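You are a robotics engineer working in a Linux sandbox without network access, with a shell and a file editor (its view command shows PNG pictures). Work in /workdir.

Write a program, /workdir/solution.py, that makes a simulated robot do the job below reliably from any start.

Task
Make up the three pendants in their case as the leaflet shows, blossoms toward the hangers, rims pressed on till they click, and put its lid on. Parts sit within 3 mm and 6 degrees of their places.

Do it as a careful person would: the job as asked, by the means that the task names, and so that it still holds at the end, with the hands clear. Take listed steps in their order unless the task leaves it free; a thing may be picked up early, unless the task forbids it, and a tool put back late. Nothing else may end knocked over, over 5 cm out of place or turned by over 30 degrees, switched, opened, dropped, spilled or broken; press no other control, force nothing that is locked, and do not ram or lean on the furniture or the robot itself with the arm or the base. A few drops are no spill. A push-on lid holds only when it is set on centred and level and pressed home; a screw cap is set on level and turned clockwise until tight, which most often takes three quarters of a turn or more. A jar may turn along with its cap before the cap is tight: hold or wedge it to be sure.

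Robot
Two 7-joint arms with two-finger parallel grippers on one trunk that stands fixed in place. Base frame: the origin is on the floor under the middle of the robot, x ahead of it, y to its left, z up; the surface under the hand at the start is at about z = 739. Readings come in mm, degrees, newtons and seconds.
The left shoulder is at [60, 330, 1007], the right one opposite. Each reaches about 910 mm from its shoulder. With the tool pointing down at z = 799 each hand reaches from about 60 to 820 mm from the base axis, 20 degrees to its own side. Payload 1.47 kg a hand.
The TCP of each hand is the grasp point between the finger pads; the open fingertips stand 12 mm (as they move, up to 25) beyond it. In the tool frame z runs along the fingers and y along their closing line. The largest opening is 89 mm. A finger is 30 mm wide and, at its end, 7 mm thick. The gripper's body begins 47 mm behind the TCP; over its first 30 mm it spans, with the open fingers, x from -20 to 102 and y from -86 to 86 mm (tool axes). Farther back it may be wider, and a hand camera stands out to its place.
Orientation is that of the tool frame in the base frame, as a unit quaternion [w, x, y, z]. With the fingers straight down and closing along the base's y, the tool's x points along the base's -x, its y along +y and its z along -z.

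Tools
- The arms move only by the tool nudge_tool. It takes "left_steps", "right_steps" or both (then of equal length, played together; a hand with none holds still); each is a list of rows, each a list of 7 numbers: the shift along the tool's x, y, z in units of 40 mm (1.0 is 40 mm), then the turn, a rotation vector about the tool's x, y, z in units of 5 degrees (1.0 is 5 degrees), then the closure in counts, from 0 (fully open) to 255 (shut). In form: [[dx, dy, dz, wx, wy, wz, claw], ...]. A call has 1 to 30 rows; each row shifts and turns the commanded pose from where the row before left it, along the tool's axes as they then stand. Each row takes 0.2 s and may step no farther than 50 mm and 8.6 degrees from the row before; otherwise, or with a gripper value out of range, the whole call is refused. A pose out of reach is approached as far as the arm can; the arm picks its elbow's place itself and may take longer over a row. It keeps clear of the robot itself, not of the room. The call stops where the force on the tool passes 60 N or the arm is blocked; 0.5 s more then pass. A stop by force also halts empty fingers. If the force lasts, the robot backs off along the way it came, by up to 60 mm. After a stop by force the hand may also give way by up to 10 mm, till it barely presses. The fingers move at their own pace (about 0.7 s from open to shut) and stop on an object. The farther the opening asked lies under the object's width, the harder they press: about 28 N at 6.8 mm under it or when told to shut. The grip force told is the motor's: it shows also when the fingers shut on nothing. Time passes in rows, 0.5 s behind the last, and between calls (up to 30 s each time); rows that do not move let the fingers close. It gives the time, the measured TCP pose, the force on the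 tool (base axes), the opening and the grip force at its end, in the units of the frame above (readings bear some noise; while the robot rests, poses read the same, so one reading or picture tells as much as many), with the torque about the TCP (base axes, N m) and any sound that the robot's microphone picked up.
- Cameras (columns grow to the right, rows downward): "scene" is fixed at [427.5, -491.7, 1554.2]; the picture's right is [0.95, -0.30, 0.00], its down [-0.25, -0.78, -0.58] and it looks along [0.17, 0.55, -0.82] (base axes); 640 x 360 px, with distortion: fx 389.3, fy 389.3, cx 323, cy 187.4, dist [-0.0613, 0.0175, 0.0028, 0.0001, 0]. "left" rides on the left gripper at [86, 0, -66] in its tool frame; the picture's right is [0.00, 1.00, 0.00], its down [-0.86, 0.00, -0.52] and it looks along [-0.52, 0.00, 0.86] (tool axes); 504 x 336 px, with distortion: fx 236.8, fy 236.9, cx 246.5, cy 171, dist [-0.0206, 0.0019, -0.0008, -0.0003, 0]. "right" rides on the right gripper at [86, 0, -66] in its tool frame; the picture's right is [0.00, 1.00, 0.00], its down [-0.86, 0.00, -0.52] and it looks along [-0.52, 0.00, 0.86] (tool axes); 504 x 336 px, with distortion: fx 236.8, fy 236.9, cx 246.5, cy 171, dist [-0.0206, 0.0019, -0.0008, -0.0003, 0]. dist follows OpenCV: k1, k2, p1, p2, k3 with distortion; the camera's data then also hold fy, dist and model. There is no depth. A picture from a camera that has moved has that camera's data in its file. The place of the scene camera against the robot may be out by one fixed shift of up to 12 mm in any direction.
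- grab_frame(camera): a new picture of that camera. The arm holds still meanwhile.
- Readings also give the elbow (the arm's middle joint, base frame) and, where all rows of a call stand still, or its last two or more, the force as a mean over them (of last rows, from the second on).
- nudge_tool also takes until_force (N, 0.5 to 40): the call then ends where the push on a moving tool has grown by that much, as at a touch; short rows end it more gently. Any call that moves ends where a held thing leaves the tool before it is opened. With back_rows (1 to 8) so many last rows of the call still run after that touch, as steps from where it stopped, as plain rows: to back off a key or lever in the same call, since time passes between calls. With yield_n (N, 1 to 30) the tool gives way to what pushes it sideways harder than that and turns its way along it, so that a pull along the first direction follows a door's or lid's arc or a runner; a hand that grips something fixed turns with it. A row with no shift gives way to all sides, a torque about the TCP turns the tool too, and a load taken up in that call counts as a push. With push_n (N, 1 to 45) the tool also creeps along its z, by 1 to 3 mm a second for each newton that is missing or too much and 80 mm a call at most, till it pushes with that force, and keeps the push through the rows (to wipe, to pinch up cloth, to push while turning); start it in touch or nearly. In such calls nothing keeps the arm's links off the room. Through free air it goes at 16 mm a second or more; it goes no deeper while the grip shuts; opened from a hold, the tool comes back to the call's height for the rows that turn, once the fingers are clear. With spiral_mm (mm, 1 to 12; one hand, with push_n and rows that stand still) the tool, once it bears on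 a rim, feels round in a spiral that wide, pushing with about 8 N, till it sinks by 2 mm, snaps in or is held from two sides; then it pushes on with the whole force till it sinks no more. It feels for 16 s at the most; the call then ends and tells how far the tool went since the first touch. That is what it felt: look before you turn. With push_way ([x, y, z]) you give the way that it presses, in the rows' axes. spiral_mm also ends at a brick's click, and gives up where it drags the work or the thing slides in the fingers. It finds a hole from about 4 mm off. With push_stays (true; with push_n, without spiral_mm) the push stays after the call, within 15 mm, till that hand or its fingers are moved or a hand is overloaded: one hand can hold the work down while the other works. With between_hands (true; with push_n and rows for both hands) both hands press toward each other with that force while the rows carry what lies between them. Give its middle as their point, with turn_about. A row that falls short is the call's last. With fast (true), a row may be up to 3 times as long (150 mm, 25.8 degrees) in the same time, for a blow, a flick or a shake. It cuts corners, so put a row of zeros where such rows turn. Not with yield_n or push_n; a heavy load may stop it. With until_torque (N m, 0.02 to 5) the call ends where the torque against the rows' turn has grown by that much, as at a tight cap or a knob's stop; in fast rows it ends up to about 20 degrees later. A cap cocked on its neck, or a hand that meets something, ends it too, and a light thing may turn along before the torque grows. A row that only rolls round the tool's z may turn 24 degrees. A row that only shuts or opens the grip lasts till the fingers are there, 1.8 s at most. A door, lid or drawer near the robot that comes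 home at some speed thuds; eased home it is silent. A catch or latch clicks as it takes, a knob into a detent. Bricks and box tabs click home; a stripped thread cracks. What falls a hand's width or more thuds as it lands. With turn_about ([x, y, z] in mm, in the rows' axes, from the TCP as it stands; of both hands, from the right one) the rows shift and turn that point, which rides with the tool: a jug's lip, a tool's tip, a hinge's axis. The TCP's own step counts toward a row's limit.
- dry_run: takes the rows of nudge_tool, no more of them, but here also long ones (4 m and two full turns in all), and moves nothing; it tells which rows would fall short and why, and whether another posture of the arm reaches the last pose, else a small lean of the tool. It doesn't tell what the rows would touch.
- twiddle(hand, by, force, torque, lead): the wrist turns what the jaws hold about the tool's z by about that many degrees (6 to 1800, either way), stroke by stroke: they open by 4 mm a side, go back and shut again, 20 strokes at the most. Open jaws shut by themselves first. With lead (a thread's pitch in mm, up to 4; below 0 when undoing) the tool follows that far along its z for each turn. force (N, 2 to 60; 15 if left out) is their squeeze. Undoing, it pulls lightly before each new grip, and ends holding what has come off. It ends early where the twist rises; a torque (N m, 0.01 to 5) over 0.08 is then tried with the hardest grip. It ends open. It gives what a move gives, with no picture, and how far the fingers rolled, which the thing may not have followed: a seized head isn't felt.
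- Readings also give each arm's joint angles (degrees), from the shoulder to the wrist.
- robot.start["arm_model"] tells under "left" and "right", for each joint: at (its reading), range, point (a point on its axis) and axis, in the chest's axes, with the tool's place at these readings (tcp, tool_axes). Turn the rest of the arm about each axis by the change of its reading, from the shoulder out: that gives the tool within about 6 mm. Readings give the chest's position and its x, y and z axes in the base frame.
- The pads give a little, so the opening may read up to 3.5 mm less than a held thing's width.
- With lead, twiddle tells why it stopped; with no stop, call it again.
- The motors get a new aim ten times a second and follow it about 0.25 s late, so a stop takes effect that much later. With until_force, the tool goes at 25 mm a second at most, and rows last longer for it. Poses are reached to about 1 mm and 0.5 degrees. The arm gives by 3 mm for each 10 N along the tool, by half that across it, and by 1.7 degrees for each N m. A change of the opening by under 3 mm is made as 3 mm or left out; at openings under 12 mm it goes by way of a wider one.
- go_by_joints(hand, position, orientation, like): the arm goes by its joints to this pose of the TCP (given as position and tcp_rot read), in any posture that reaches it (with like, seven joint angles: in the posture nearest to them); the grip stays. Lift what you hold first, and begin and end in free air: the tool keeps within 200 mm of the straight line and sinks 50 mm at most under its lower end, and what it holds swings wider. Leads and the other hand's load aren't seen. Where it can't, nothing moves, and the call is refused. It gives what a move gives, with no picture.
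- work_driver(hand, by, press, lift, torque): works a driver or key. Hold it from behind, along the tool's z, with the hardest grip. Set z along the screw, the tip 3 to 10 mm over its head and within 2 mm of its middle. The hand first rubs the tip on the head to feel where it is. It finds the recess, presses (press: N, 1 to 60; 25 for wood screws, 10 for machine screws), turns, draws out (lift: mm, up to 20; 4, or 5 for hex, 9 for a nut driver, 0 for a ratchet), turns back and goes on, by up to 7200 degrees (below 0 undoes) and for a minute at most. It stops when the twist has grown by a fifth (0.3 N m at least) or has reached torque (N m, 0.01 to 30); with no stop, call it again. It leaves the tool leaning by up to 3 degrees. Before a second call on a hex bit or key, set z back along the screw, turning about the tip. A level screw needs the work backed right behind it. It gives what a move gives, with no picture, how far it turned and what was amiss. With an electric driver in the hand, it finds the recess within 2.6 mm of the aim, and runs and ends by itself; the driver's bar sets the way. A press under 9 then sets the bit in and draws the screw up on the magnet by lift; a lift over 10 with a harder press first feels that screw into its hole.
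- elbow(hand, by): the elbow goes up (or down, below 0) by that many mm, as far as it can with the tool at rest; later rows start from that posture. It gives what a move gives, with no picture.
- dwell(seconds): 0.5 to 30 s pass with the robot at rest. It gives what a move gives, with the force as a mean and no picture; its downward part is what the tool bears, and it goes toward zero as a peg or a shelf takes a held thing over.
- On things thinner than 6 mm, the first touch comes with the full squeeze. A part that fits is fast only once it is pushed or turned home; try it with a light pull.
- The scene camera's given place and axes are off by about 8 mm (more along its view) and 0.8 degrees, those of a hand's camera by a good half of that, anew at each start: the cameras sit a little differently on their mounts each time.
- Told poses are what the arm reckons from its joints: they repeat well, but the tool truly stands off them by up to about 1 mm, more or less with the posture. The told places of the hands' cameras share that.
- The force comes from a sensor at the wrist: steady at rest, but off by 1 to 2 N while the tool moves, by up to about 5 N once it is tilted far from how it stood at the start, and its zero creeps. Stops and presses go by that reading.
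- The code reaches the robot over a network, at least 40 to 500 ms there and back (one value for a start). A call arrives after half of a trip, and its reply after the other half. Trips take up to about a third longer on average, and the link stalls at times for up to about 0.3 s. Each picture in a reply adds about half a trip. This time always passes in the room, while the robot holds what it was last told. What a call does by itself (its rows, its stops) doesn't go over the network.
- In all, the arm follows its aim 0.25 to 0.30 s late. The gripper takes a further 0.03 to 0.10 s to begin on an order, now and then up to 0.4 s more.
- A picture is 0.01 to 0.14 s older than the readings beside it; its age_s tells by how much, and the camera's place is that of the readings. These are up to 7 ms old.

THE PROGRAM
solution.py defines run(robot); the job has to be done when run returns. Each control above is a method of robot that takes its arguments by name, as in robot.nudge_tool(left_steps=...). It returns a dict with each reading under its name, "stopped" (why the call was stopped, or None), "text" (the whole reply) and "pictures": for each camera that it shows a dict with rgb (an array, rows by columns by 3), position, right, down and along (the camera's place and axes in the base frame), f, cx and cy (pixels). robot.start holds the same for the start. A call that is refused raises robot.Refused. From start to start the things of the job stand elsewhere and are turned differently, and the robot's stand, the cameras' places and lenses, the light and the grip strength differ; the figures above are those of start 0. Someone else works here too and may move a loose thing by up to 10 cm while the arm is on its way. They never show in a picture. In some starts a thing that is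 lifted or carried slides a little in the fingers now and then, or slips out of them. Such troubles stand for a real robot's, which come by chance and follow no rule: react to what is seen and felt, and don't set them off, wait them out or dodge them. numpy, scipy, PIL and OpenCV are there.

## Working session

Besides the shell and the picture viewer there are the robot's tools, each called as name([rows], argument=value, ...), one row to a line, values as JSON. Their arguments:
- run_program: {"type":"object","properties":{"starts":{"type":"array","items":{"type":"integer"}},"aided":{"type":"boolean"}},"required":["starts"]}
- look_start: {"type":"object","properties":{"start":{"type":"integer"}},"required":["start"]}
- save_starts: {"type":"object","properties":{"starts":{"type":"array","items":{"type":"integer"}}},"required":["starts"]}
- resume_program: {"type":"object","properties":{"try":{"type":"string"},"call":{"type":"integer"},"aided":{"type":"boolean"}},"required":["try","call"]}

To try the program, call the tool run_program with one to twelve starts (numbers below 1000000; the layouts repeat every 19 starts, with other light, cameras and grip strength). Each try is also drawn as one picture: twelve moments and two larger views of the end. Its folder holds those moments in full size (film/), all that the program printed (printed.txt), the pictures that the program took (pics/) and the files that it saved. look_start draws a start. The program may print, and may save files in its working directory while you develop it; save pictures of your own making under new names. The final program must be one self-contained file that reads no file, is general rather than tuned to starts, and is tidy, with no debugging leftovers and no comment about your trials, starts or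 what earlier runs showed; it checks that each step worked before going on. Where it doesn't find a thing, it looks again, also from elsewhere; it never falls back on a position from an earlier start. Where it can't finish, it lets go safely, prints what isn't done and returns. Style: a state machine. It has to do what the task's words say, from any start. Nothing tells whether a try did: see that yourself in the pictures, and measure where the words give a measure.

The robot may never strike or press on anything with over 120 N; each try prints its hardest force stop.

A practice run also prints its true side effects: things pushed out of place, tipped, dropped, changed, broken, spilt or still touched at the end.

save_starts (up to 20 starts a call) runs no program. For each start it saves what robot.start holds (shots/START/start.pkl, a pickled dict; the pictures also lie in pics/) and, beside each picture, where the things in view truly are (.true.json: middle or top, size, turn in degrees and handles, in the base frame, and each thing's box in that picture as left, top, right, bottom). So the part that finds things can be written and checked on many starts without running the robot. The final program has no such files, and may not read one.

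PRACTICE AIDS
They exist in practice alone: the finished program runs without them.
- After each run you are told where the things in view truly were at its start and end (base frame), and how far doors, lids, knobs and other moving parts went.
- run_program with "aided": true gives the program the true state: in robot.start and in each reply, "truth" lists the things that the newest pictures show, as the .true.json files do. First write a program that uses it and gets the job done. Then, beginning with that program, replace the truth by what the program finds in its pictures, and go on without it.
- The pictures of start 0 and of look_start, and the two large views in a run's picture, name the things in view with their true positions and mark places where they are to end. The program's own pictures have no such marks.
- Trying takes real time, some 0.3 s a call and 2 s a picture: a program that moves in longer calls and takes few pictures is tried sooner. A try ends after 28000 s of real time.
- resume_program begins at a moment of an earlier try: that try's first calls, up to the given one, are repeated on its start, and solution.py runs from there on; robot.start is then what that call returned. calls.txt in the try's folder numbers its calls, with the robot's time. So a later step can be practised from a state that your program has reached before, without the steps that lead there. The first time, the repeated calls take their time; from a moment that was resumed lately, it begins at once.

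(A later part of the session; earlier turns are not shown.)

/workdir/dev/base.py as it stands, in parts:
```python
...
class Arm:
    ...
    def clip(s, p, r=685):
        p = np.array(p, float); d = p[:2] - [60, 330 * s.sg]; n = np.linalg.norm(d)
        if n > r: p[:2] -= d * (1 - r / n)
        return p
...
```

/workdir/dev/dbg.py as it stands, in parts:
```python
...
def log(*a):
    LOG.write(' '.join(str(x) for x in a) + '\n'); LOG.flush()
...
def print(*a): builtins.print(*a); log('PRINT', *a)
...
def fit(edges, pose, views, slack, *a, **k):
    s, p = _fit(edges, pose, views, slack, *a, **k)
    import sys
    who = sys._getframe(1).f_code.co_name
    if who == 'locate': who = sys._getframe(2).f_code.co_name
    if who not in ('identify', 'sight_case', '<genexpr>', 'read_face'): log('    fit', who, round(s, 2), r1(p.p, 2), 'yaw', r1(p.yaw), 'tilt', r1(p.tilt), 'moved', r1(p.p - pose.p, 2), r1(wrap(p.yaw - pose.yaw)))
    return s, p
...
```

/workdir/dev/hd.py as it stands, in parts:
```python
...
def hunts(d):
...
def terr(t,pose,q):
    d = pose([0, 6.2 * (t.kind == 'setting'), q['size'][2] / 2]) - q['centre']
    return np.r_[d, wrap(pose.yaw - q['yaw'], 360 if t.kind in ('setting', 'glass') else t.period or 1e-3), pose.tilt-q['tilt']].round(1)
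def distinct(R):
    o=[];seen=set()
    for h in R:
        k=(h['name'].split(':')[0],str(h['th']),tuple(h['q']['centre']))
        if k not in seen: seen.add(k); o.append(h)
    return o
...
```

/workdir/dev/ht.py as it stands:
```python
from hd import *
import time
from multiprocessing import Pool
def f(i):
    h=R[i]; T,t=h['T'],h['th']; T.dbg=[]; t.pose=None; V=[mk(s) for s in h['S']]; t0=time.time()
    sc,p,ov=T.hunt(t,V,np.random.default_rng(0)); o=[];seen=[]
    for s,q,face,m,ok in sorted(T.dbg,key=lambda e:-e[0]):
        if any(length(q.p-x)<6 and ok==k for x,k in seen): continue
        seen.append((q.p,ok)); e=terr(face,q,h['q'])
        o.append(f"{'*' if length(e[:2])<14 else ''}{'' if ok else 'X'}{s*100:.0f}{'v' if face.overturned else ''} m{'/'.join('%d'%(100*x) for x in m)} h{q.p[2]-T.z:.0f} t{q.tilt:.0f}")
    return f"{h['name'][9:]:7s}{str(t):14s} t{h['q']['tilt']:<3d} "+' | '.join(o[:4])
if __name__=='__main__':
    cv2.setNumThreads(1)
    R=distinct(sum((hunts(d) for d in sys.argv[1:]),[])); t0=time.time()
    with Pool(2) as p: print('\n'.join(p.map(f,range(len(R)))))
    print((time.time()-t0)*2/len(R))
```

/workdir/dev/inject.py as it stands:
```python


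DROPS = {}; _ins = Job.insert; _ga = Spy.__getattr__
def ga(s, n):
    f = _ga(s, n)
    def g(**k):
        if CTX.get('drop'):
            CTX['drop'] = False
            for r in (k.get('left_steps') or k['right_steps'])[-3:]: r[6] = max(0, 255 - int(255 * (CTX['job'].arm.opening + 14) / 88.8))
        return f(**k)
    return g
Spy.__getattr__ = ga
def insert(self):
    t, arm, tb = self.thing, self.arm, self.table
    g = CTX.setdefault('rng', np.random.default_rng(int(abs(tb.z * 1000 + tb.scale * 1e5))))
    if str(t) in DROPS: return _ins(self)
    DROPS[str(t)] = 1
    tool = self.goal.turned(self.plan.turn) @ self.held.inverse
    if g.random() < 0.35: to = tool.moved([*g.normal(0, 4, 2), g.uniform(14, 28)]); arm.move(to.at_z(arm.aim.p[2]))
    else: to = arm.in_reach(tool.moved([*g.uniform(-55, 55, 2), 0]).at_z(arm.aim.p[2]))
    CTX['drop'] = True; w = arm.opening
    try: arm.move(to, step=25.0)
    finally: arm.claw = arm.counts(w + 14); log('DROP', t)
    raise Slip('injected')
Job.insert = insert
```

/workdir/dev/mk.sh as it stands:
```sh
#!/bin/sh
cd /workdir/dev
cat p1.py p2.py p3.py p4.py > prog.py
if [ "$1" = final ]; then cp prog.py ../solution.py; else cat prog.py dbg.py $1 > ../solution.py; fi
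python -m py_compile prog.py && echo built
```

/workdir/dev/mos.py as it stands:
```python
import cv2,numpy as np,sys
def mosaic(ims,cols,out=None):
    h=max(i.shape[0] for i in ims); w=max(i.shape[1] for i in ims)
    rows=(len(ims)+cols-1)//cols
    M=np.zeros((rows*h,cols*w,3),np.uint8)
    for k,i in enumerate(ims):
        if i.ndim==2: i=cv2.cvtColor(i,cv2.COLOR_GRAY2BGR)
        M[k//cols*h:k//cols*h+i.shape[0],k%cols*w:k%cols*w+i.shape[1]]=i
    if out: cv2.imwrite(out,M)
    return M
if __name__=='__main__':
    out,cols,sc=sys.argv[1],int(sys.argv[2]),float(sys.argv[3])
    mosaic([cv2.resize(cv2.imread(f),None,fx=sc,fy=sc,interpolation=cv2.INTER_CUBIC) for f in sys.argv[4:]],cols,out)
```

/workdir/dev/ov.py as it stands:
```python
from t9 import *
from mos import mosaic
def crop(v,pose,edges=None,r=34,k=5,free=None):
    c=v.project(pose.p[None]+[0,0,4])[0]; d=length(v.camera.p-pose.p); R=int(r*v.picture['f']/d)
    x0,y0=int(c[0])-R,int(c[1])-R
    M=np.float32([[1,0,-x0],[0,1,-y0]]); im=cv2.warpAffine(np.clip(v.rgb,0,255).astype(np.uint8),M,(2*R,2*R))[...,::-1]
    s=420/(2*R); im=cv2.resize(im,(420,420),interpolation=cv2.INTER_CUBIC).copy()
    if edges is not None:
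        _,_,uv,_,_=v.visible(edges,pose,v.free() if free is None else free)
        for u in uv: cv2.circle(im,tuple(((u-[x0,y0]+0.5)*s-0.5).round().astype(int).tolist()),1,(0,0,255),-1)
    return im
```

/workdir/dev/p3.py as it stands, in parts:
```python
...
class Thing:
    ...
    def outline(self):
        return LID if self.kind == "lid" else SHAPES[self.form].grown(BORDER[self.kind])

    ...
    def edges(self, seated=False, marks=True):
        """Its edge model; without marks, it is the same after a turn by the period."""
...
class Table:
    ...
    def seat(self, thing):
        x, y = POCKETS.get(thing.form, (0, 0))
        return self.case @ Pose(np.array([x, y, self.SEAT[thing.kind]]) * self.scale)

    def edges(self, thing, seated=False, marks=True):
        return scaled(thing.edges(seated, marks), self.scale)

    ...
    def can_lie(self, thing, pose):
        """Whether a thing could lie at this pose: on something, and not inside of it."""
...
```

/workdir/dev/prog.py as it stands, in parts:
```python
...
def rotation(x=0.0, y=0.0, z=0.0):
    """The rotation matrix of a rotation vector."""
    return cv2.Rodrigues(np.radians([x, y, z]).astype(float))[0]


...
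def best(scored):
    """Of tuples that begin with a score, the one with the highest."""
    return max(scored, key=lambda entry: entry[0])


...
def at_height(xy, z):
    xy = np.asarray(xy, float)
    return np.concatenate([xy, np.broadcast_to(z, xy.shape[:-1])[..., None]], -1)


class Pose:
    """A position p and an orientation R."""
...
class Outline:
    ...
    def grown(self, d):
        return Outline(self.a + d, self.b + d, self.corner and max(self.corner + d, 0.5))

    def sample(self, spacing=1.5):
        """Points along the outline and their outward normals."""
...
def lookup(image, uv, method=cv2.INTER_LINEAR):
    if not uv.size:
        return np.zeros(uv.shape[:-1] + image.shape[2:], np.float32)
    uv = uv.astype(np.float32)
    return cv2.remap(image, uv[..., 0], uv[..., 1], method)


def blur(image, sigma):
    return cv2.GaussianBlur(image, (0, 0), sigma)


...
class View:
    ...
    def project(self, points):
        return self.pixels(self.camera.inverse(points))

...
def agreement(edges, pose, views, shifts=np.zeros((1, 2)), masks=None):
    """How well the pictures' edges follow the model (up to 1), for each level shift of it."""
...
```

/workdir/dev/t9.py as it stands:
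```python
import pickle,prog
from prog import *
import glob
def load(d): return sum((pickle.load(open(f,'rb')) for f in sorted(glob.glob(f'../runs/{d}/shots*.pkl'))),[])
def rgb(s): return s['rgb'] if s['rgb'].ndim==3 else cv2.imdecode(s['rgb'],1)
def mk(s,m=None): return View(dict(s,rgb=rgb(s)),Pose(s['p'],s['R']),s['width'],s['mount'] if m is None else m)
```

```bash
cd /workdir/dev && sed -i 's/T.hunt(t,V,np.random/T.hunt(t,t.last,V,np.random/' ht.py && cat cm.py && ./mk.sh inject.py && grep -E "SCORE hunt|HUNT|DROP|PRINT" ../runs/014_start16/log.txt | cut -c1-150 | tail -40
```

```text
from ov import *
import sys
def tn(t): return 'glazed case lid' if t.kind == 'lid' else f"{t.form} " + dict(setting='brass setting', glass='picture glass', rim='bronze rim')[t.kind]
def surveys(S):
    out=[];cur=[]
    for i,s in enumerate(S):
        if s['tag']=='survey':
            cur.append(i)
            if len(cur)==12: out.append(cur); cur=[]
        else: cur=[]
    return out
def table(S,ids):
    s=next((s for s in S[ids[-1]+1:] if s['tag'] not in('survey','calibrate')),S[-1])
    T=Table(s['z']); T.scale=s['scale']; T.case=Pose(*s['case'])
    for t,d in zip(T.things,S[ids[-1]]['done']):
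        t.done=d
        if d: t.pose=T.seat(t)
    return T,[mk(S[i]) for i in ids]
def ortho(V,z,step=2):
    ch=TableMap(V,z); tot=0;w=1e-3
    for v in V:
        im,tr=v.plan(ch.cells(0,step),62.); tr=tr*np.exp(-length(ch.cells(0,step)-v.camera.p)/15+20); tot=tot+im*tr[...,None]; w=w+tr
    return np.clip(tot/w[...,None],0,255).astype(np.uint8)[...,::-1].copy()
if __name__=='__main__':
  ims=[]
  for d in sys.argv[1:]:
    S=load(d); T,V=table(S,surveys(S)[0]); T.find_things(V); im=ortho(V,T.z)
    for x,y in T.clutter.data: cv2.circle(im,(int((x-220)/2),int((y+620)/2)),0,(255,0,255),-1)
    ims.append(im)
  mosaic(ims,4,'../view/a.png')
built
    HUNT oval rim h 0.0 in case [-190.8, 2.9, 0.2] from last 0.7 done False
    SCORE hunt 0.51 over ([0.0, 0.1], -0.9, -0.5, 'tilt', 0.0, 180)
    HUNT square rim h 0.0 in case [-253.0, -3.1, 0.2] from last 0.7 done False
DROP round rim
PRINT insert: injected
    SCORE hunt 0.0 over ([50.0, 53.5], -4.9, -0.0, 'tilt', 13.6, 19)
PRINT hunt: the round rim is not where it was lost
    SCORE hunt 0.0 over ([51.6, 54.2], -9.1, -0.0, 'tilt', 9.0, 19)
PRINT hunt: the round rim is not where it was lost
    SCORE hunt 0.49 over ([0.8, -0.6], -1.2, -0.5, 'tilt', 0.0, 180)
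    HUNT square rim h 0.0 in case [-248.2, 0.2, 0.0] from last 1.5 done False
    SCORE hunt 0.0 over ([52.3, 53.0], -5.6, -0.0, 'tilt', 9.4, 19)
PRINT hunt: the round rim is not where it was lost
    SCORE hunt 0.49 over ([0.7, -0.3], -1.5, -0.6, 'tilt', 0.0, 180)
    HUNT square rim h 0.0 in case [-251.5, 0.1, 0.0] from last 1.2 done False
    SCORE hunt 0.32  ([6.4, 2.4], -3.1, -0.0, 'tilt', 13.3, 19)
PRINT hunt: the round rim is not where it was lost
    SCORE hunt 0.48 over ([0.8, -0.2], -0.6, -0.9, 'tilt', 0.0, 180)
    HUNT square rim h 0.0 in case [-249.2, -5.8, 0.0] from last 1.3 done False
    SCORE hunt 0.0 over ([51.3, 53.8], -5.9, -0.0, 'tilt', 10.3, 19)
PRINT hunt: the round rim is not where it was lost
    SCORE hunt 0.6  ([-0.1, -0.3], 0.8, 0.2, 'tilt', 0.0, 0)
    HUNT oval rim h 0.0 in case [-185.9, 5.4, 0.0] from last 0.5 done False
    SCORE hunt 0.0 over ([52.1, 52.7], -6.6, 0.0, 'tilt', 4.0, 19)
PRINT hunt: the round rim is not where it was lost
    SCORE hunt 0.65  ([-0.4, -0.3], 0.6, 0.4, 'tilt', 0.0, 0)
    HUNT oval rim h 0.0 in case [-185.9, 4.0, 0.0] from last 0.5 done False
    SCORE hunt 0.24  ([9.7, 43.2], -1.0, 0.0, 'tilt', 56.4, 19)
PRINT hunt: the round rim is not where it was lost
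    SCORE hunt 0.66  ([-0.2, -0.3], 0.7, 0.8, 'tilt', 0.0, 0)
    HUNT oval rim h 0.0 in case [-192.3, -5.2, 0.0] from last 0.7 done False
    SCORE hunt 0.0 over ([52.3, 53.2], -7.1, 0.0, 'tilt', 11.2, 19)
PRINT hunt: the round rim is not where it was lost
    SCORE hunt 0.0  ([5.8, 2.8], -9.3, 0.0, 'tilt', 6.9, 19)
PRINT hunt: the round rim is not where it was lost
    SCORE hunt 0.0  ([51.4, 53.8], -8.8, 0.0, 'tilt', 13.3, 19)
PRINT hunt: the round rim is not where it was lost
    SCORE hunt 0.24  ([64.9, -14.4], 4.5, 0.0, 'tilt', 80.1, 19)
PRINT hunt: the round rim is not where it was lost
PRINT Not done: oval rim, round rim, square rim, lid
```

```bash
cd /workdir/dev && export OMP_NUM_THREADS=1 OPENBLAS_NUM_THREADS=1 && python ht.py 014_start16 014_start11 014_start12 014_start17 && python hd.py 014_start16 014_start11
```

```text
16:35  oval setting   t5   *49 m43/25 h24 t3 | X28 m3/2 h22 t30 | X26v m22/39 h-1 t61 | X26v m16/40 h19 t61
16:40  oval setting   t0   *58 m48/31 h-0 t0 | X36v m39/45 h-2 t80 | X35v m30/43 h-1 t80 | X34v m34/39 h-0 t80
16:52  round setting  t5   *51 m43/31 h24 t2 | X35v m22/31 h24 t12 | X27v m36/44 h-5 t62 | X26v m29/44 h-5 t62
16:57  round setting  t0   *58 m53/35 h-0 t0 | X31v m45/53 h9 t79 | X28v m35/41 h3 t57 | 27 m9/7 h24 t17
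16:69  square setting t0   *51 m46/33 h22 t1 | X32 m0/0 h23 t5 | X26v m28/37 h26 t60 | X26v m25/44 h26 t64
16:76  round glass    t0   *60 m100/15 h31 t1 | X38v m0/15 h20 t8 | X33v m0/15 h16 t12 | X31v m0/15 h14 t45
16:81  round glass    t0   *68 m100/15 h0 t0 | X43v m0/15 h21 t3 | X31v m0/15 h-0 t78 | X30v m0/15 h15 t79
16:92  square glass   t0   *75 m100/15 h1 t0 | X32v m0/15 h20 t18 | X31v m0/15 h1 t83 | X30v m0/15 h4 t83
16:98  square glass   t0   *78 m100/15 h0 t0 | X36 m78/15 h29 t4 | X34 m66/15 h24 t9 | X28v m0/15 h-1 t61
16:105 oval glass     t19  *65 m100/15 h27 t19 | X49 m43/15 h24 t14 | X44 m44/15 h20 t22 | X43v m0/15 h18 t7
16:110 oval glass     t0   *77 m85/15 h0 t0 | X41v m0/15 h-6 t12 | X39v m0/15 h-21 t12 | 37v m0/15 h-0 t0
16:122 square glass   t0   *71 m100/15 h27 t0 | *X51 m67/15 h23 t18 | X38 m40/15 h28 t6 | X28v m0/15 h17 t59
16:128 square rim     t180 *49v m40/47 h-0 t0 | *X46v m40/53 h-2 t8 | X30 m40/38 h-7 t64 | 29 m40/38 h34 t48
16:135 oval rim       t30  X36 m40/36 h18 t10 | X36v m40/48 h22 t5 | *34 m40/6 h13 t30 | X32v m40/41 h14 t10
16:176 oval rim       t0   *64 m40/31 h1 t0 | X34 m40/37 h-7 t6 | 31 m40/33 h-1 t0 | X30v m40/46 h4 t71
16:187 round rim      t19  X37v m40/51 h23 t15 | X35 m40/36 h24 t8 | X31 m40/39 h28 t16 | *X30v m40/41 h24 t15
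11:35  oval setting   t0   *57 m62/57 h21 t2 | X29 m1/1 h22 t25 | X28v m27/40 h-2 t62 | X28v m24/46 h30 t69
11:40  round setting  t0   *59 m56/37 h-1 t0 | X30 m4/2 h4 t27 | X28v m29/44 h36 t47 | X27v m28/46 h40 t42
11:47  round setting  t5   *49 m45/26 h24 t3 | X43 m56/49 h19 t10 | X38 m24/22 h24 t9 | X29v m19/50 h24 t53
11:52  round setting  t0   *58 m52/37 h-0 t0 | X34v m40/52 h1 t74 | X33v m40/52 h-0 t74 | X33 m5/4 h-2 t26
11:59  square setting t32  *46 m47/28 h12 t32 | X29v m32/40 h2 t76 | X29v m33/39 h7 t76 | X28 m6/5 h26 t26
11:64  square setting t0   *57 m46/23 h-0 t0 | X33v m35/45 h9 t55 | X32v m34/44 h15 t55 | X28 m42/37 h9 t79
11:70  square setting t19  *51 m33/13 h10 t18 | X26 m30/30 h8 t66 | X26 m32/31 h6 t68 | X25v m32/40 h4 t85
11:75  square setting t0   *53 m36/20 h-1 t0 | X31 m1/1 h-3 t10 | X30v m23/47 h-4 t82 | X29v m31/46 h-2 t80
11:92  round glass    t0   *57 m100/15 h25 t1 | X35v m0/15 h16 t5 | X33v m0/15 h16 t13 | X25v m0/15 h-2 t85
11:97  round glass    t0   *57 m100/15 h26 t1 | X35v m0/15 h19 t9 | X34v m0/15 h16 t1 | X34v m0/15 h15 t5
11:102 round glass    t0   *58 m100/15 h26 t1 | X34v m0/15 h17 t10 | X33v m0/15 h17 t1 | 33v m0/15 h23 t8
11:107 round glass    t0   *57 m100/15 h26 t1 | X35v m0/15 h22 t13 | X35v m0/15 h20 t4 | X34v m0/15 h19 t10
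11:112 round glass    t0   *57 m100/15 h26 t1 | X36v m0/15 h20 t11 | X34v m0/15 h14 t6 | X34v m0/15 h17 t13
11:117 round glass    t0   *58 m100/15 h26 t1 | X36v m0/15 h19 t6 | X34v m0/15 h20 t7 | X34v m0/15 h16 t0
11:122 round glass    t0   *56 m100/15 h25 t0 | X36v m0/15 h17 t15 | X35v m0/15 h14 t1 | X35v m0/15 h19 t3
11:127 round glass    t0   *57 m100/15 h25 t1 | X36v m0/15 h13 t2 | X35v m0/15 h19 t4 | X35v m0/15 h16 t1
11:132 round glass    t0   *56 m100/15 h25 t2 | X37v m0/15 h18 t2 | X34v m0/15 h17 t7 | X34v m0/15 h18 t7
11:137 round glass    t0   *58 m100/15 h25 t0 | X37v m0/15 h19 t11 | X35v m0/15 h19 t6 | X35v m0/15 h16 t2
11:147 round glass    t0   *58 m100/15 h26 t1 | X35v m0/15 h20 t9 | X34v m0/15 h18 t8 | X31v m0/15 h7 t5
11:157 round glass    t0   *58 m100/15 h26 t1 | X32v m0/15 h20 t7 | X32v m0/15 h16 t5 | X32v m0/15 h16 t4
11:162 round glass    t0   *56 m100/15 h26 t0 | X37v m0/15 h19 t11 | X34v m0/15 h16 t15 | X33v m0/15 h14 t8
11:167 round glass    t0   *57 m100/15 h26 t0 | X34v m0/15 h24 t14 | X33v m0/15 h17 t6 | X33v m0/15 h17 t8
11:172 round glass    t0   *56 m100/15 h26 t1 | *X38 m73/15 h22 t14 | X35v m0/15 h12 t7 | X35v m0/15 h17 t2
12:35  oval setting   t0   *55 m50/30 h21 t1 | X33v m31/49 h26 t71 | X31v m34/42 h26 t71 | X31v m33/45 h26 t71
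12:40  oval setting   t0   *55 m35/26 h-0 t0 | X27v m29/41 h27 t71 | X26v m26/41 h28 t71 | X26v m27/41 h26 t64
12:53  round setting  t13  *56 m56/31 h26 t11 | X34 m36/29 h24 t24 | X27 m13/8 h21 t15 | X27v m34/53 h31 t78
12:58  round setting  t0   *56 m50/32 h-1 t0 | X39v m52/63 h-2 t80 | X36v m50/58 h3 t78 | X35v m49/56 h4 t79
12:65  square setting t2   *53 m49/40 h24 t4 | X29v m36/49 h22 t65 | X28v m32/46 h2 t84 | X28v m29/44 h23 t65
12:70  square setting t0   *52 m38/29 h-1 t0 | *X42v m35/40 h-3 t6 | X33v m35/42 h9 t72 | X33v m36/50 h6 t72
12:87  round glass    t0   *58 m100/15 h25 t4 | 44v m0/15 h25 t2 | X44v m0/15 h17 t11 | 38v m0/15 h20 t3
12:94  square glass   t0   *63 m100/15 h25 t1 | *X46 m23/15 h24 t11 | X38 m100/15 h26 t10 | X36 m66/15 h22 t11
12:101 oval glass     t0   *77 m68/15 h1 t0 | X50 m22/15 h21 t21 | X47v m0/15 h17 t14 | X35v m0/15 h6 t78
12:111 oval glass     t0   *63 m72/15 h27 t2 | X49 m71/15 h23 t23 | X43 m20/15 h30 t10 | *X40 m23/15 h13 t32
12:116 oval glass     t0   *61 m71/15 h26 t1 | X49 m82/15 h22 t25 | X45 m25/15 h29 t11 | *X41 m34/15 h17 t23
12:123 oval rim       t0   *58 m40/17 h27 t3 | X43 m40/37 h21 t18 | 31 m40/34 h23 t86 | X30v m40/51 h-1 t71
12:132 square rim     t0   *60 m40/19 h-0 t0 | X38v m40/46 h20 t8 | X27v m40/52 h-2 t76 | X27 m40/39 h5 t79
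12:144 round rim      t0   *53 m40/19 h27 t2 | X40 m40/37 h25 t15 | X34 m40/34 h27 t10 | X29 m40/39 h2 t86
12:153 lid            t5   *64 m40 h21 t5 | X50 m40 h-7 t5 | X45 m40 h-0 t0 | X42 m40 h-4 t10
12:158 lid            t0   *75 m40 h0 t0 | 47 m40 h0 t0 | *X45 m40 h-13 t19 | 45 m40 h0 t0
17:35  oval setting   t10  *52 m50/29 h22 t10 | X33v m35/51 h4 t87 | X32v m31/50 h7 t88 | 31 m3/3 h25 t29
17:40  oval setting   t0   *57 m48/35 h-1 t0 | X32v m34/39 h3 t81 | X31v m32/40 h50 t45 | X30v m34/39 h-3 t81
17:52  round setting  t30  *50 m44/16 h10 t29 | X41 m27/11 h29 t17 | 36 m17/15 h28 t5 | X31v m43/53 h28 t72
17:57  round setting  t0   *58 m57/37 h-1 t0 | X33v m43/49 h-0 t66 | X32v m43/52 h27 t68 | X32v m44/48 h1 t70
17:69  square setting t32  *45 m37/8 h10 t31 | X32 m1/-1 h20 t1 | X23v m19/45 h28 t71 | X22v m24/33 h5 t79
17:74  square setting t0   *60 m55/32 h-1 t0 | X32v m34/43 h0 t75 | X32 m35/35 h-8 t62 | X32v m35/46 h-0 t76
17:86  round glass    t0   *61 m100/15 h26 t0 | X37v m0/15 h22 t8 | X33v m0/15 h19 t6 | X30v m0/15 h8 t33
17:91  round glass    t0   *58 m100/15 h25 t1 | X38v m0/15 h23 t11 | X33v m0/15 h20 t11 | X32v m0/15 h8 t42
17:96  round glass    t0   *59 m100/15 h25 t1 | X37v m0/15 h20 t12 | X34v m0/15 h20 t4 | X30v m0/15 h7 t52
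17:101 round glass    t0   *59 m100/15 h25 t0 | 39v m0/15 h24 t10 | X31v m0/15 h21 t13 | X30v m0/15 h8 t57
17:106 round glass    t0   *67 m100/15 h1 t0 | X33v m0/15 h8 t68 | X32v m0/15 h-2 t62 | X31v m0/15 h24 t66
17:113 square glass   t0   *75 m100/15 h0 t0 | X48v m0/15 h16 t9 | X43v m0/15 h10 t22 | X31v m0/15 h2 t65
17:147 oval glass     t180 *60v m0/15 h-1 t0 | X51v m0/15 h18 t9 | X33v m0/15 h9 t54 | X32v m0/15 h-4 t70
17:152 oval glass     t180 *62v m0/15 h-1 t0 | X22v m0/15 h42 t42 | X13v m0/15 h-1 t51 | X12v m0/15 h-9 t54
17:157 oval glass     t0   *76 m94/15 h0 t0 | *X28v m0/15 h-7 t32 | *X14v m2/15 h-16 t73 | X13v m0/15 h5 t52
17:169 oval rim       t0   *50 m40/20 h28 t1 | X40 m40/39 h21 t16 | X31v m40/40 h27 t28 | X29v m40/54 h23 t68
17:178 square rim     t0   *53 m40/7 h27 t1 | X32 m40/36 h20 t13 | X26v m40/46 h39 t58 | X25v m40/42 h38 t58
17:187 round rim      t0   *49 m40/4 h27 t1 | X36 m40/29 h23 t16 | X36 m40/29 h27 t3 | X27 m40/15 h26 t12
17:196 lid            t26  *56 m40 h20 t26 | X49 m40 h-11 t1 | X43 m40 h-11 t1 | X39 m40 h-11 t1
17:201 lid            t0   *71 m40 h0 t0 | *X50 m40 h-5 t6 | 47 m40 h1 t0 | 46 m40 h1 t0
17:210 lid            t0   *X57 m40 h12 t3 | *X41 m40 h3 t19 | X38 m40 h16 t1 | X38 m40 h16 t1
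3.785759310973318
```

```bash
cd /workdir/dev && cat ov.py | head -40; cat > v1.py <<'E'
from hd import *
R=hunts('014_start16'); h=[h for h in R if h['name'].endswith(':187')][0]
print(h['q'], h['T'].seat(h['th']).p, h['T'].z)
ims=[cv2.resize(crop(mk(s),Pose(h['q']['centre']),r=45),(400,400),interpolation=cv2.INTER_CUBIC) for s in h['S']]
h=[h for h in R if h['name'].endswith(':135')][0]
print(h['q'], h['T'].seat(h['th']).p, h['T'].z)
ims+=[cv2.resize(crop(mk(s),Pose(h['q']['centre']),r=45),(400,400),interpolation=cv2.INTER_CUBIC) for s in h['S']]
mosaic(ims,4,'../view/a.png')
E
python v1.py
```

```text
from t9 import *
from mos import mosaic
def crop(v,pose,edges=None,r=34,k=5,free=None):
    c=v.project(pose.p[None]+[0,0,4])[0]; d=length(v.camera.p-pose.p); R=int(r*v.picture['f']/d)
    x0,y0=int(c[0])-R,int(c[1])-R
    M=np.float32([[1,0,-x0],[0,1,-y0]]); im=cv2.warpAffine(np.clip(v.rgb,0,255).astype(np.uint8),M,(2*R,2*R))[...,::-1]
    s=420/(2*R); im=cv2.resize(im,(420,420),interpolation=cv2.INTER_CUBIC).copy()
    if edges is not None:
        _,_,uv,_,_=v.visible(edges,pose,v.free() if free is None else free)
        for u in uv: cv2.circle(im,tuple(((u-[x0,y0]+0.5)*s-0.5).round().astype(int).tolist()),1,(0,0,255),-1)
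    return im
{'name': 'round bronze rim', 'centre': [468.0, -140.0, 776.0], 'size': [46.0, 46.0, 10.0], 'yaw': 72.0, 'tilt': 19, 'foot_top_z': [762.0, 790.0]} [ 475.22941269 -140.07078355  768.46001754] 741.9037191473147
{'name': 'oval bronze rim', 'centre': [483.0, -51.0, 759.0], 'size': [40.0, 52.0, 10.0], 'yaw': -123.0, 'tilt': 30, 'foot_top_z': [740.0, 778.0]} [520.30245909 -86.69790209 768.33560098] 741.9037191473147
```

View /workdir/view/a.png

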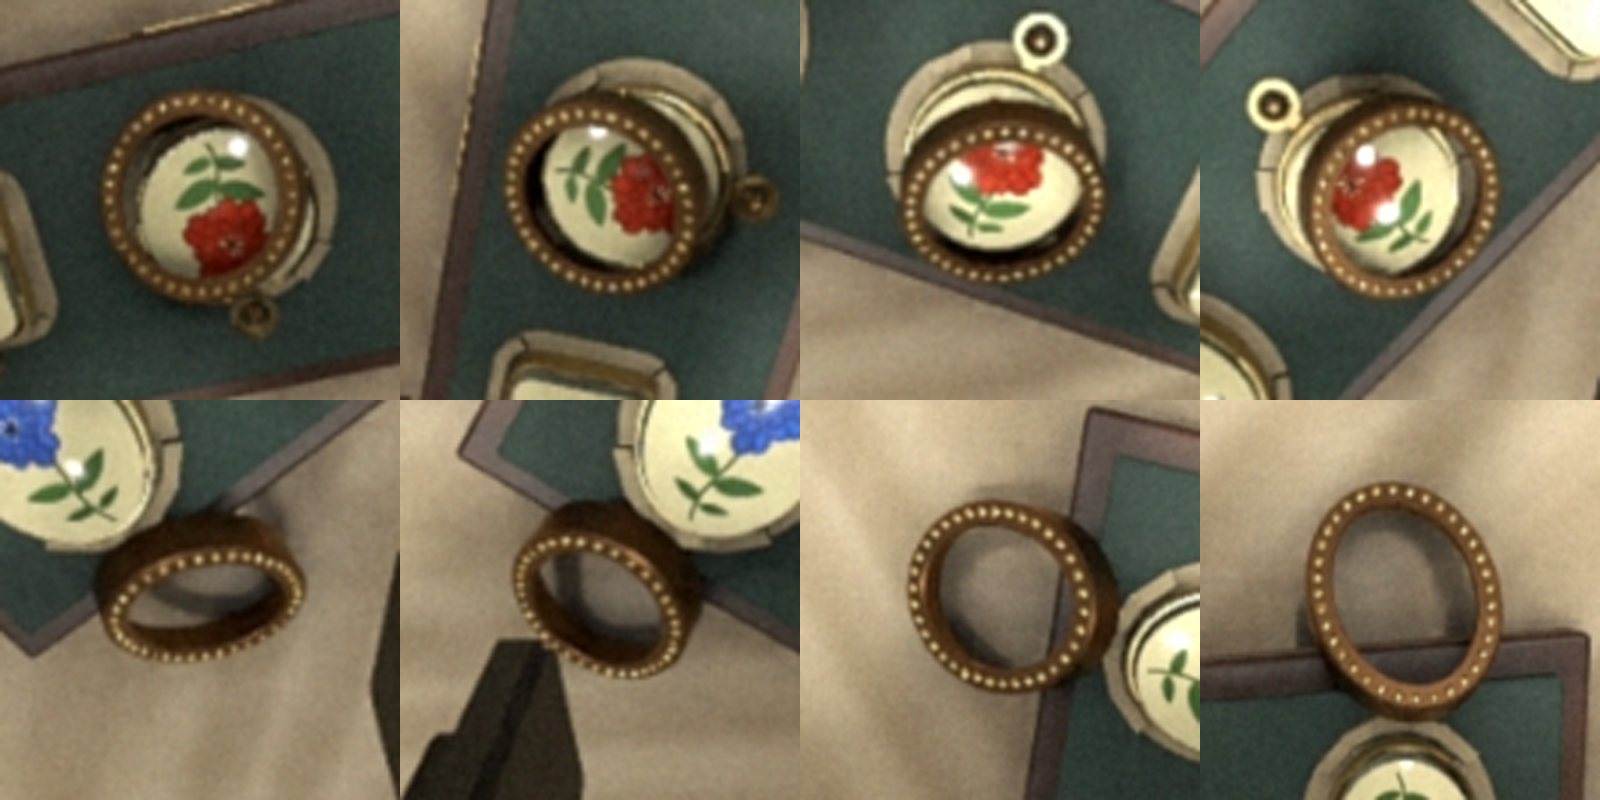

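```bash
cd /workdir/dev && cat > v2.py <<'E'
from hd import *
R=hunts('014_start16'); ims=[]
for nm in (':187',':135'):
    h=[h for h in R if h['name'].endswith(nm)][0]; T,t,q=h['T'],h['th'],h['q']; V=[mk(s) for s in h['S']]; t.pose=None; t.overturned=False
    E=T.edges(t); out=[]
    for az in range(0,360,15):
        ax=rotation(z=az)@[q['tilt'],0,0]; Rm=rotation(*ax)@rotation(z=q['yaw'])
        p=Pose(np.array(q['centre'])-Rm@[0,0,5],Rm)
        out.append(fit(E,p,V,(2,2,5,5)))
    s,p=best(out); print(nm,s,p.p-[0,0,T.z],p.tilt,T.can_lie(t,p),terr(t,p,q))
    z=np.unique(E[:,2]); print([(round(k,1),round(agreement(E[E[:,2]==k],p,V)[0],2)) for k in z])
    ims+=[crop(v,p,E,r=40) for v in V]
mosaic(ims,4,'../view/a.png')
E
python v2.py
```

```text
:187 0.4032641479833945 [ 469.436898   -139.71788776   28.27005744] 19.6513955409361 True [-0.2  0.4 -1.1  0.   0.7]
[(np.float64(0.1), np.float64(0.62)), (np.float64(4.3), np.float64(0.4)), (np.float64(8.5), np.float64(0.24)), (np.float64(8.8), np.float64(0.43))]
:135 0.3496431441217977 [484.45292049 -52.49667075  13.32301133] 29.814320558246102 True [-0.3  0.3  0.6  3.  -0.2]
[(np.float64(0.1), np.float64(0.37)), (np.float64(4.3), np.float64(0.34)), (np.float64(8.5), np.float64(0.34)), (np.float64(8.8), np.float64(0.34))]
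```

View /workdir/view/a.png

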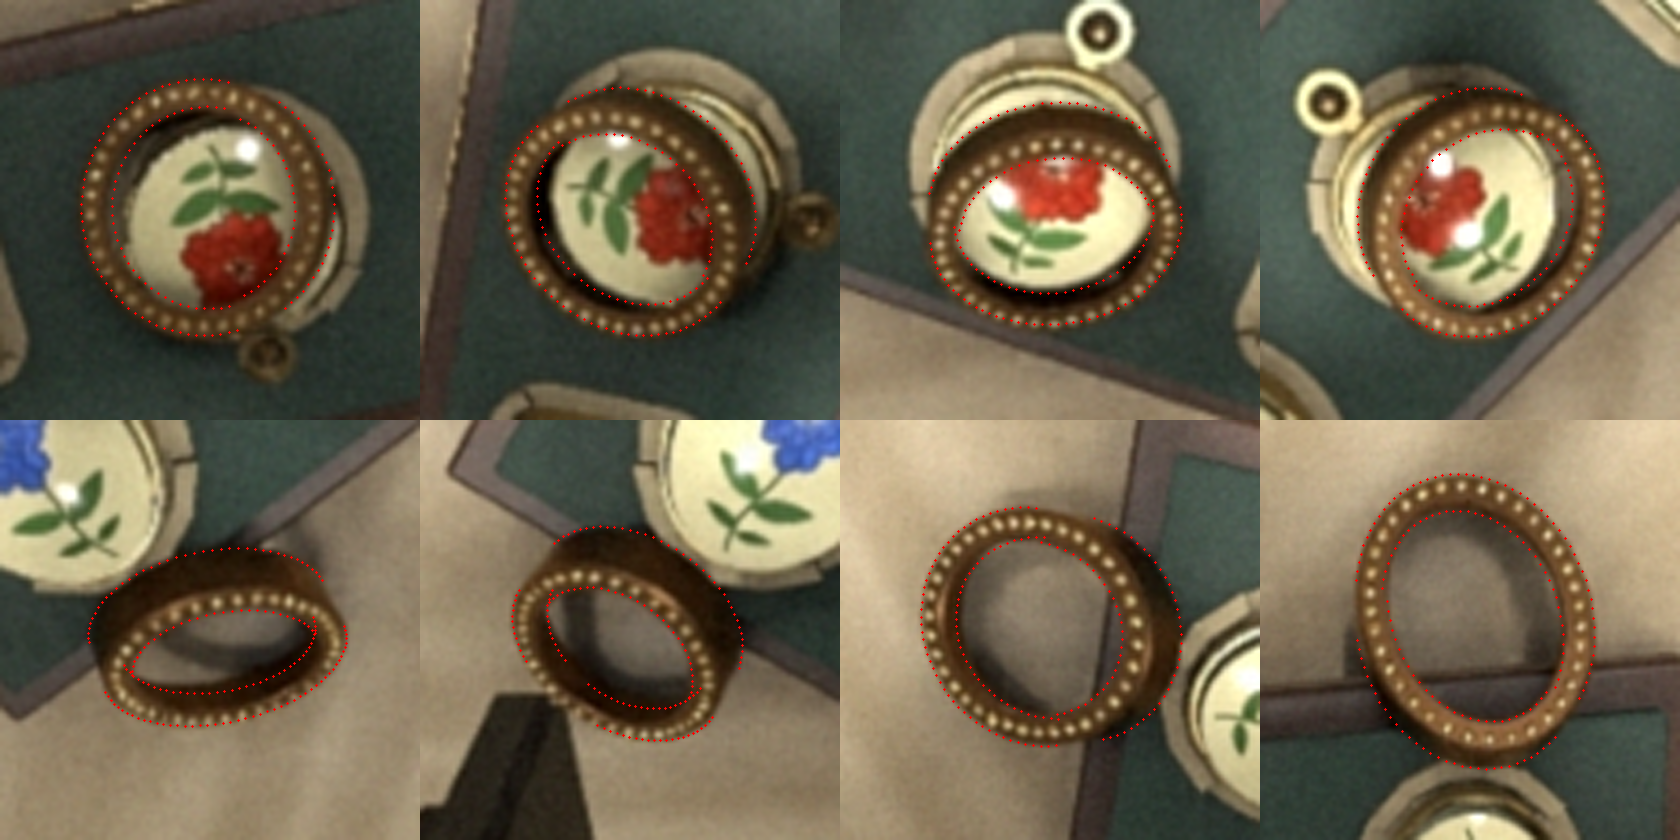

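```bash
cd /workdir/dev && cat > v3.py <<'E'
from hd import *
def specks(v):
    light = blur(np.log(v.rgb.mean(2) + 20), 0.8)
    xx, yy, xy = (cv2.Sobel(light, -1, *order) / 4 for order in ((2, 0), (0, 2), (1, 1)))
    peak = -(xx + yy) / 2 - np.hypot((xx - yy) / 2, xy)
    return cv2.dilate(np.clip(peak / 0.04 - 0.4, 0, 1), np.ones((4, 4)) if 0 else cv2.getStructuringElement(cv2.MORPH_ELLIPSE,(5,5)))
R=distinct(sum((hunts(d) for d in ('014_start16','014_start12','014_start17')),[])); ims=[]
for h in R:
    T,t,q=h['T'],h['th'],h['q']
    if t.kind!='rim' or q['tilt']>90: continue
    V=[mk(s) for s in h['S']]; t.pose=None; t.overturned=False
    E=T.edges(t); out=[]
    for az in range(0,360,30 if q['tilt'] else 400):
        ax=rotation(z=az)@[q['tilt'],0,0]; Rm=rotation(*ax)@rotation(z=q['yaw'])
        out.append(fit(E,Pose(np.array(q['centre'])-Rm@[0,0,5],Rm),V,(2,2,5,5)))
    s,p=best(out); F=[specks(v) for v in V]
    def sc(d,z):
        P=p(at_height(t.outline.grown(d).sample(1.5)[0],z)*T.scale)
        return np.mean([lookup(f,v.project(P)[None]).mean() for f,v in zip(F,V)])
    b=best((sc(d,z),d,z) for d in np.arange(-4,-1,.25) for z in np.arange(7,11,.25))
    print(h['name'],t,round(s,2),np.round(b,2),round(sc(-2.6,9),2))
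    if len(ims)<6: ims+=[np.clip(V[1].rgb[...,::-1],0,255).astype(np.uint8),np.repeat((F[1]*255).astype(np.uint8)[...,None],3,2)]
mosaic(ims,2,'../view/a.png')
E
python v3.py
```

```text
014_start16:135 oval rim 0.34 [ 0.95 -2.25  8.25] 0.94
014_start16:176 oval rim 0.59 [ 0.71 -2.25  7.  ] 0.69
014_start16:187 round rim 0.4 [ 1.   -1.75  8.75] 0.99
014_start12:123 oval rim 0.57 [ 0.65 -2.    8.25] 0.64
014_start12:132 square rim 0.55 [ 0.76 -2.25  7.  ] 0.73
014_start12:144 round rim 0.53 [ 0.66 -2.    9.25] 0.63
014_start17:169 oval rim 0.5 [ 0.92 -2.    8.25] 0.91
014_start17:178 square rim 0.53 [ 0.87 -2.25  8.5 ] 0.83
014_start17:187 round rim 0.49 [ 0.92 -1.75  8.5 ] 0.86
```

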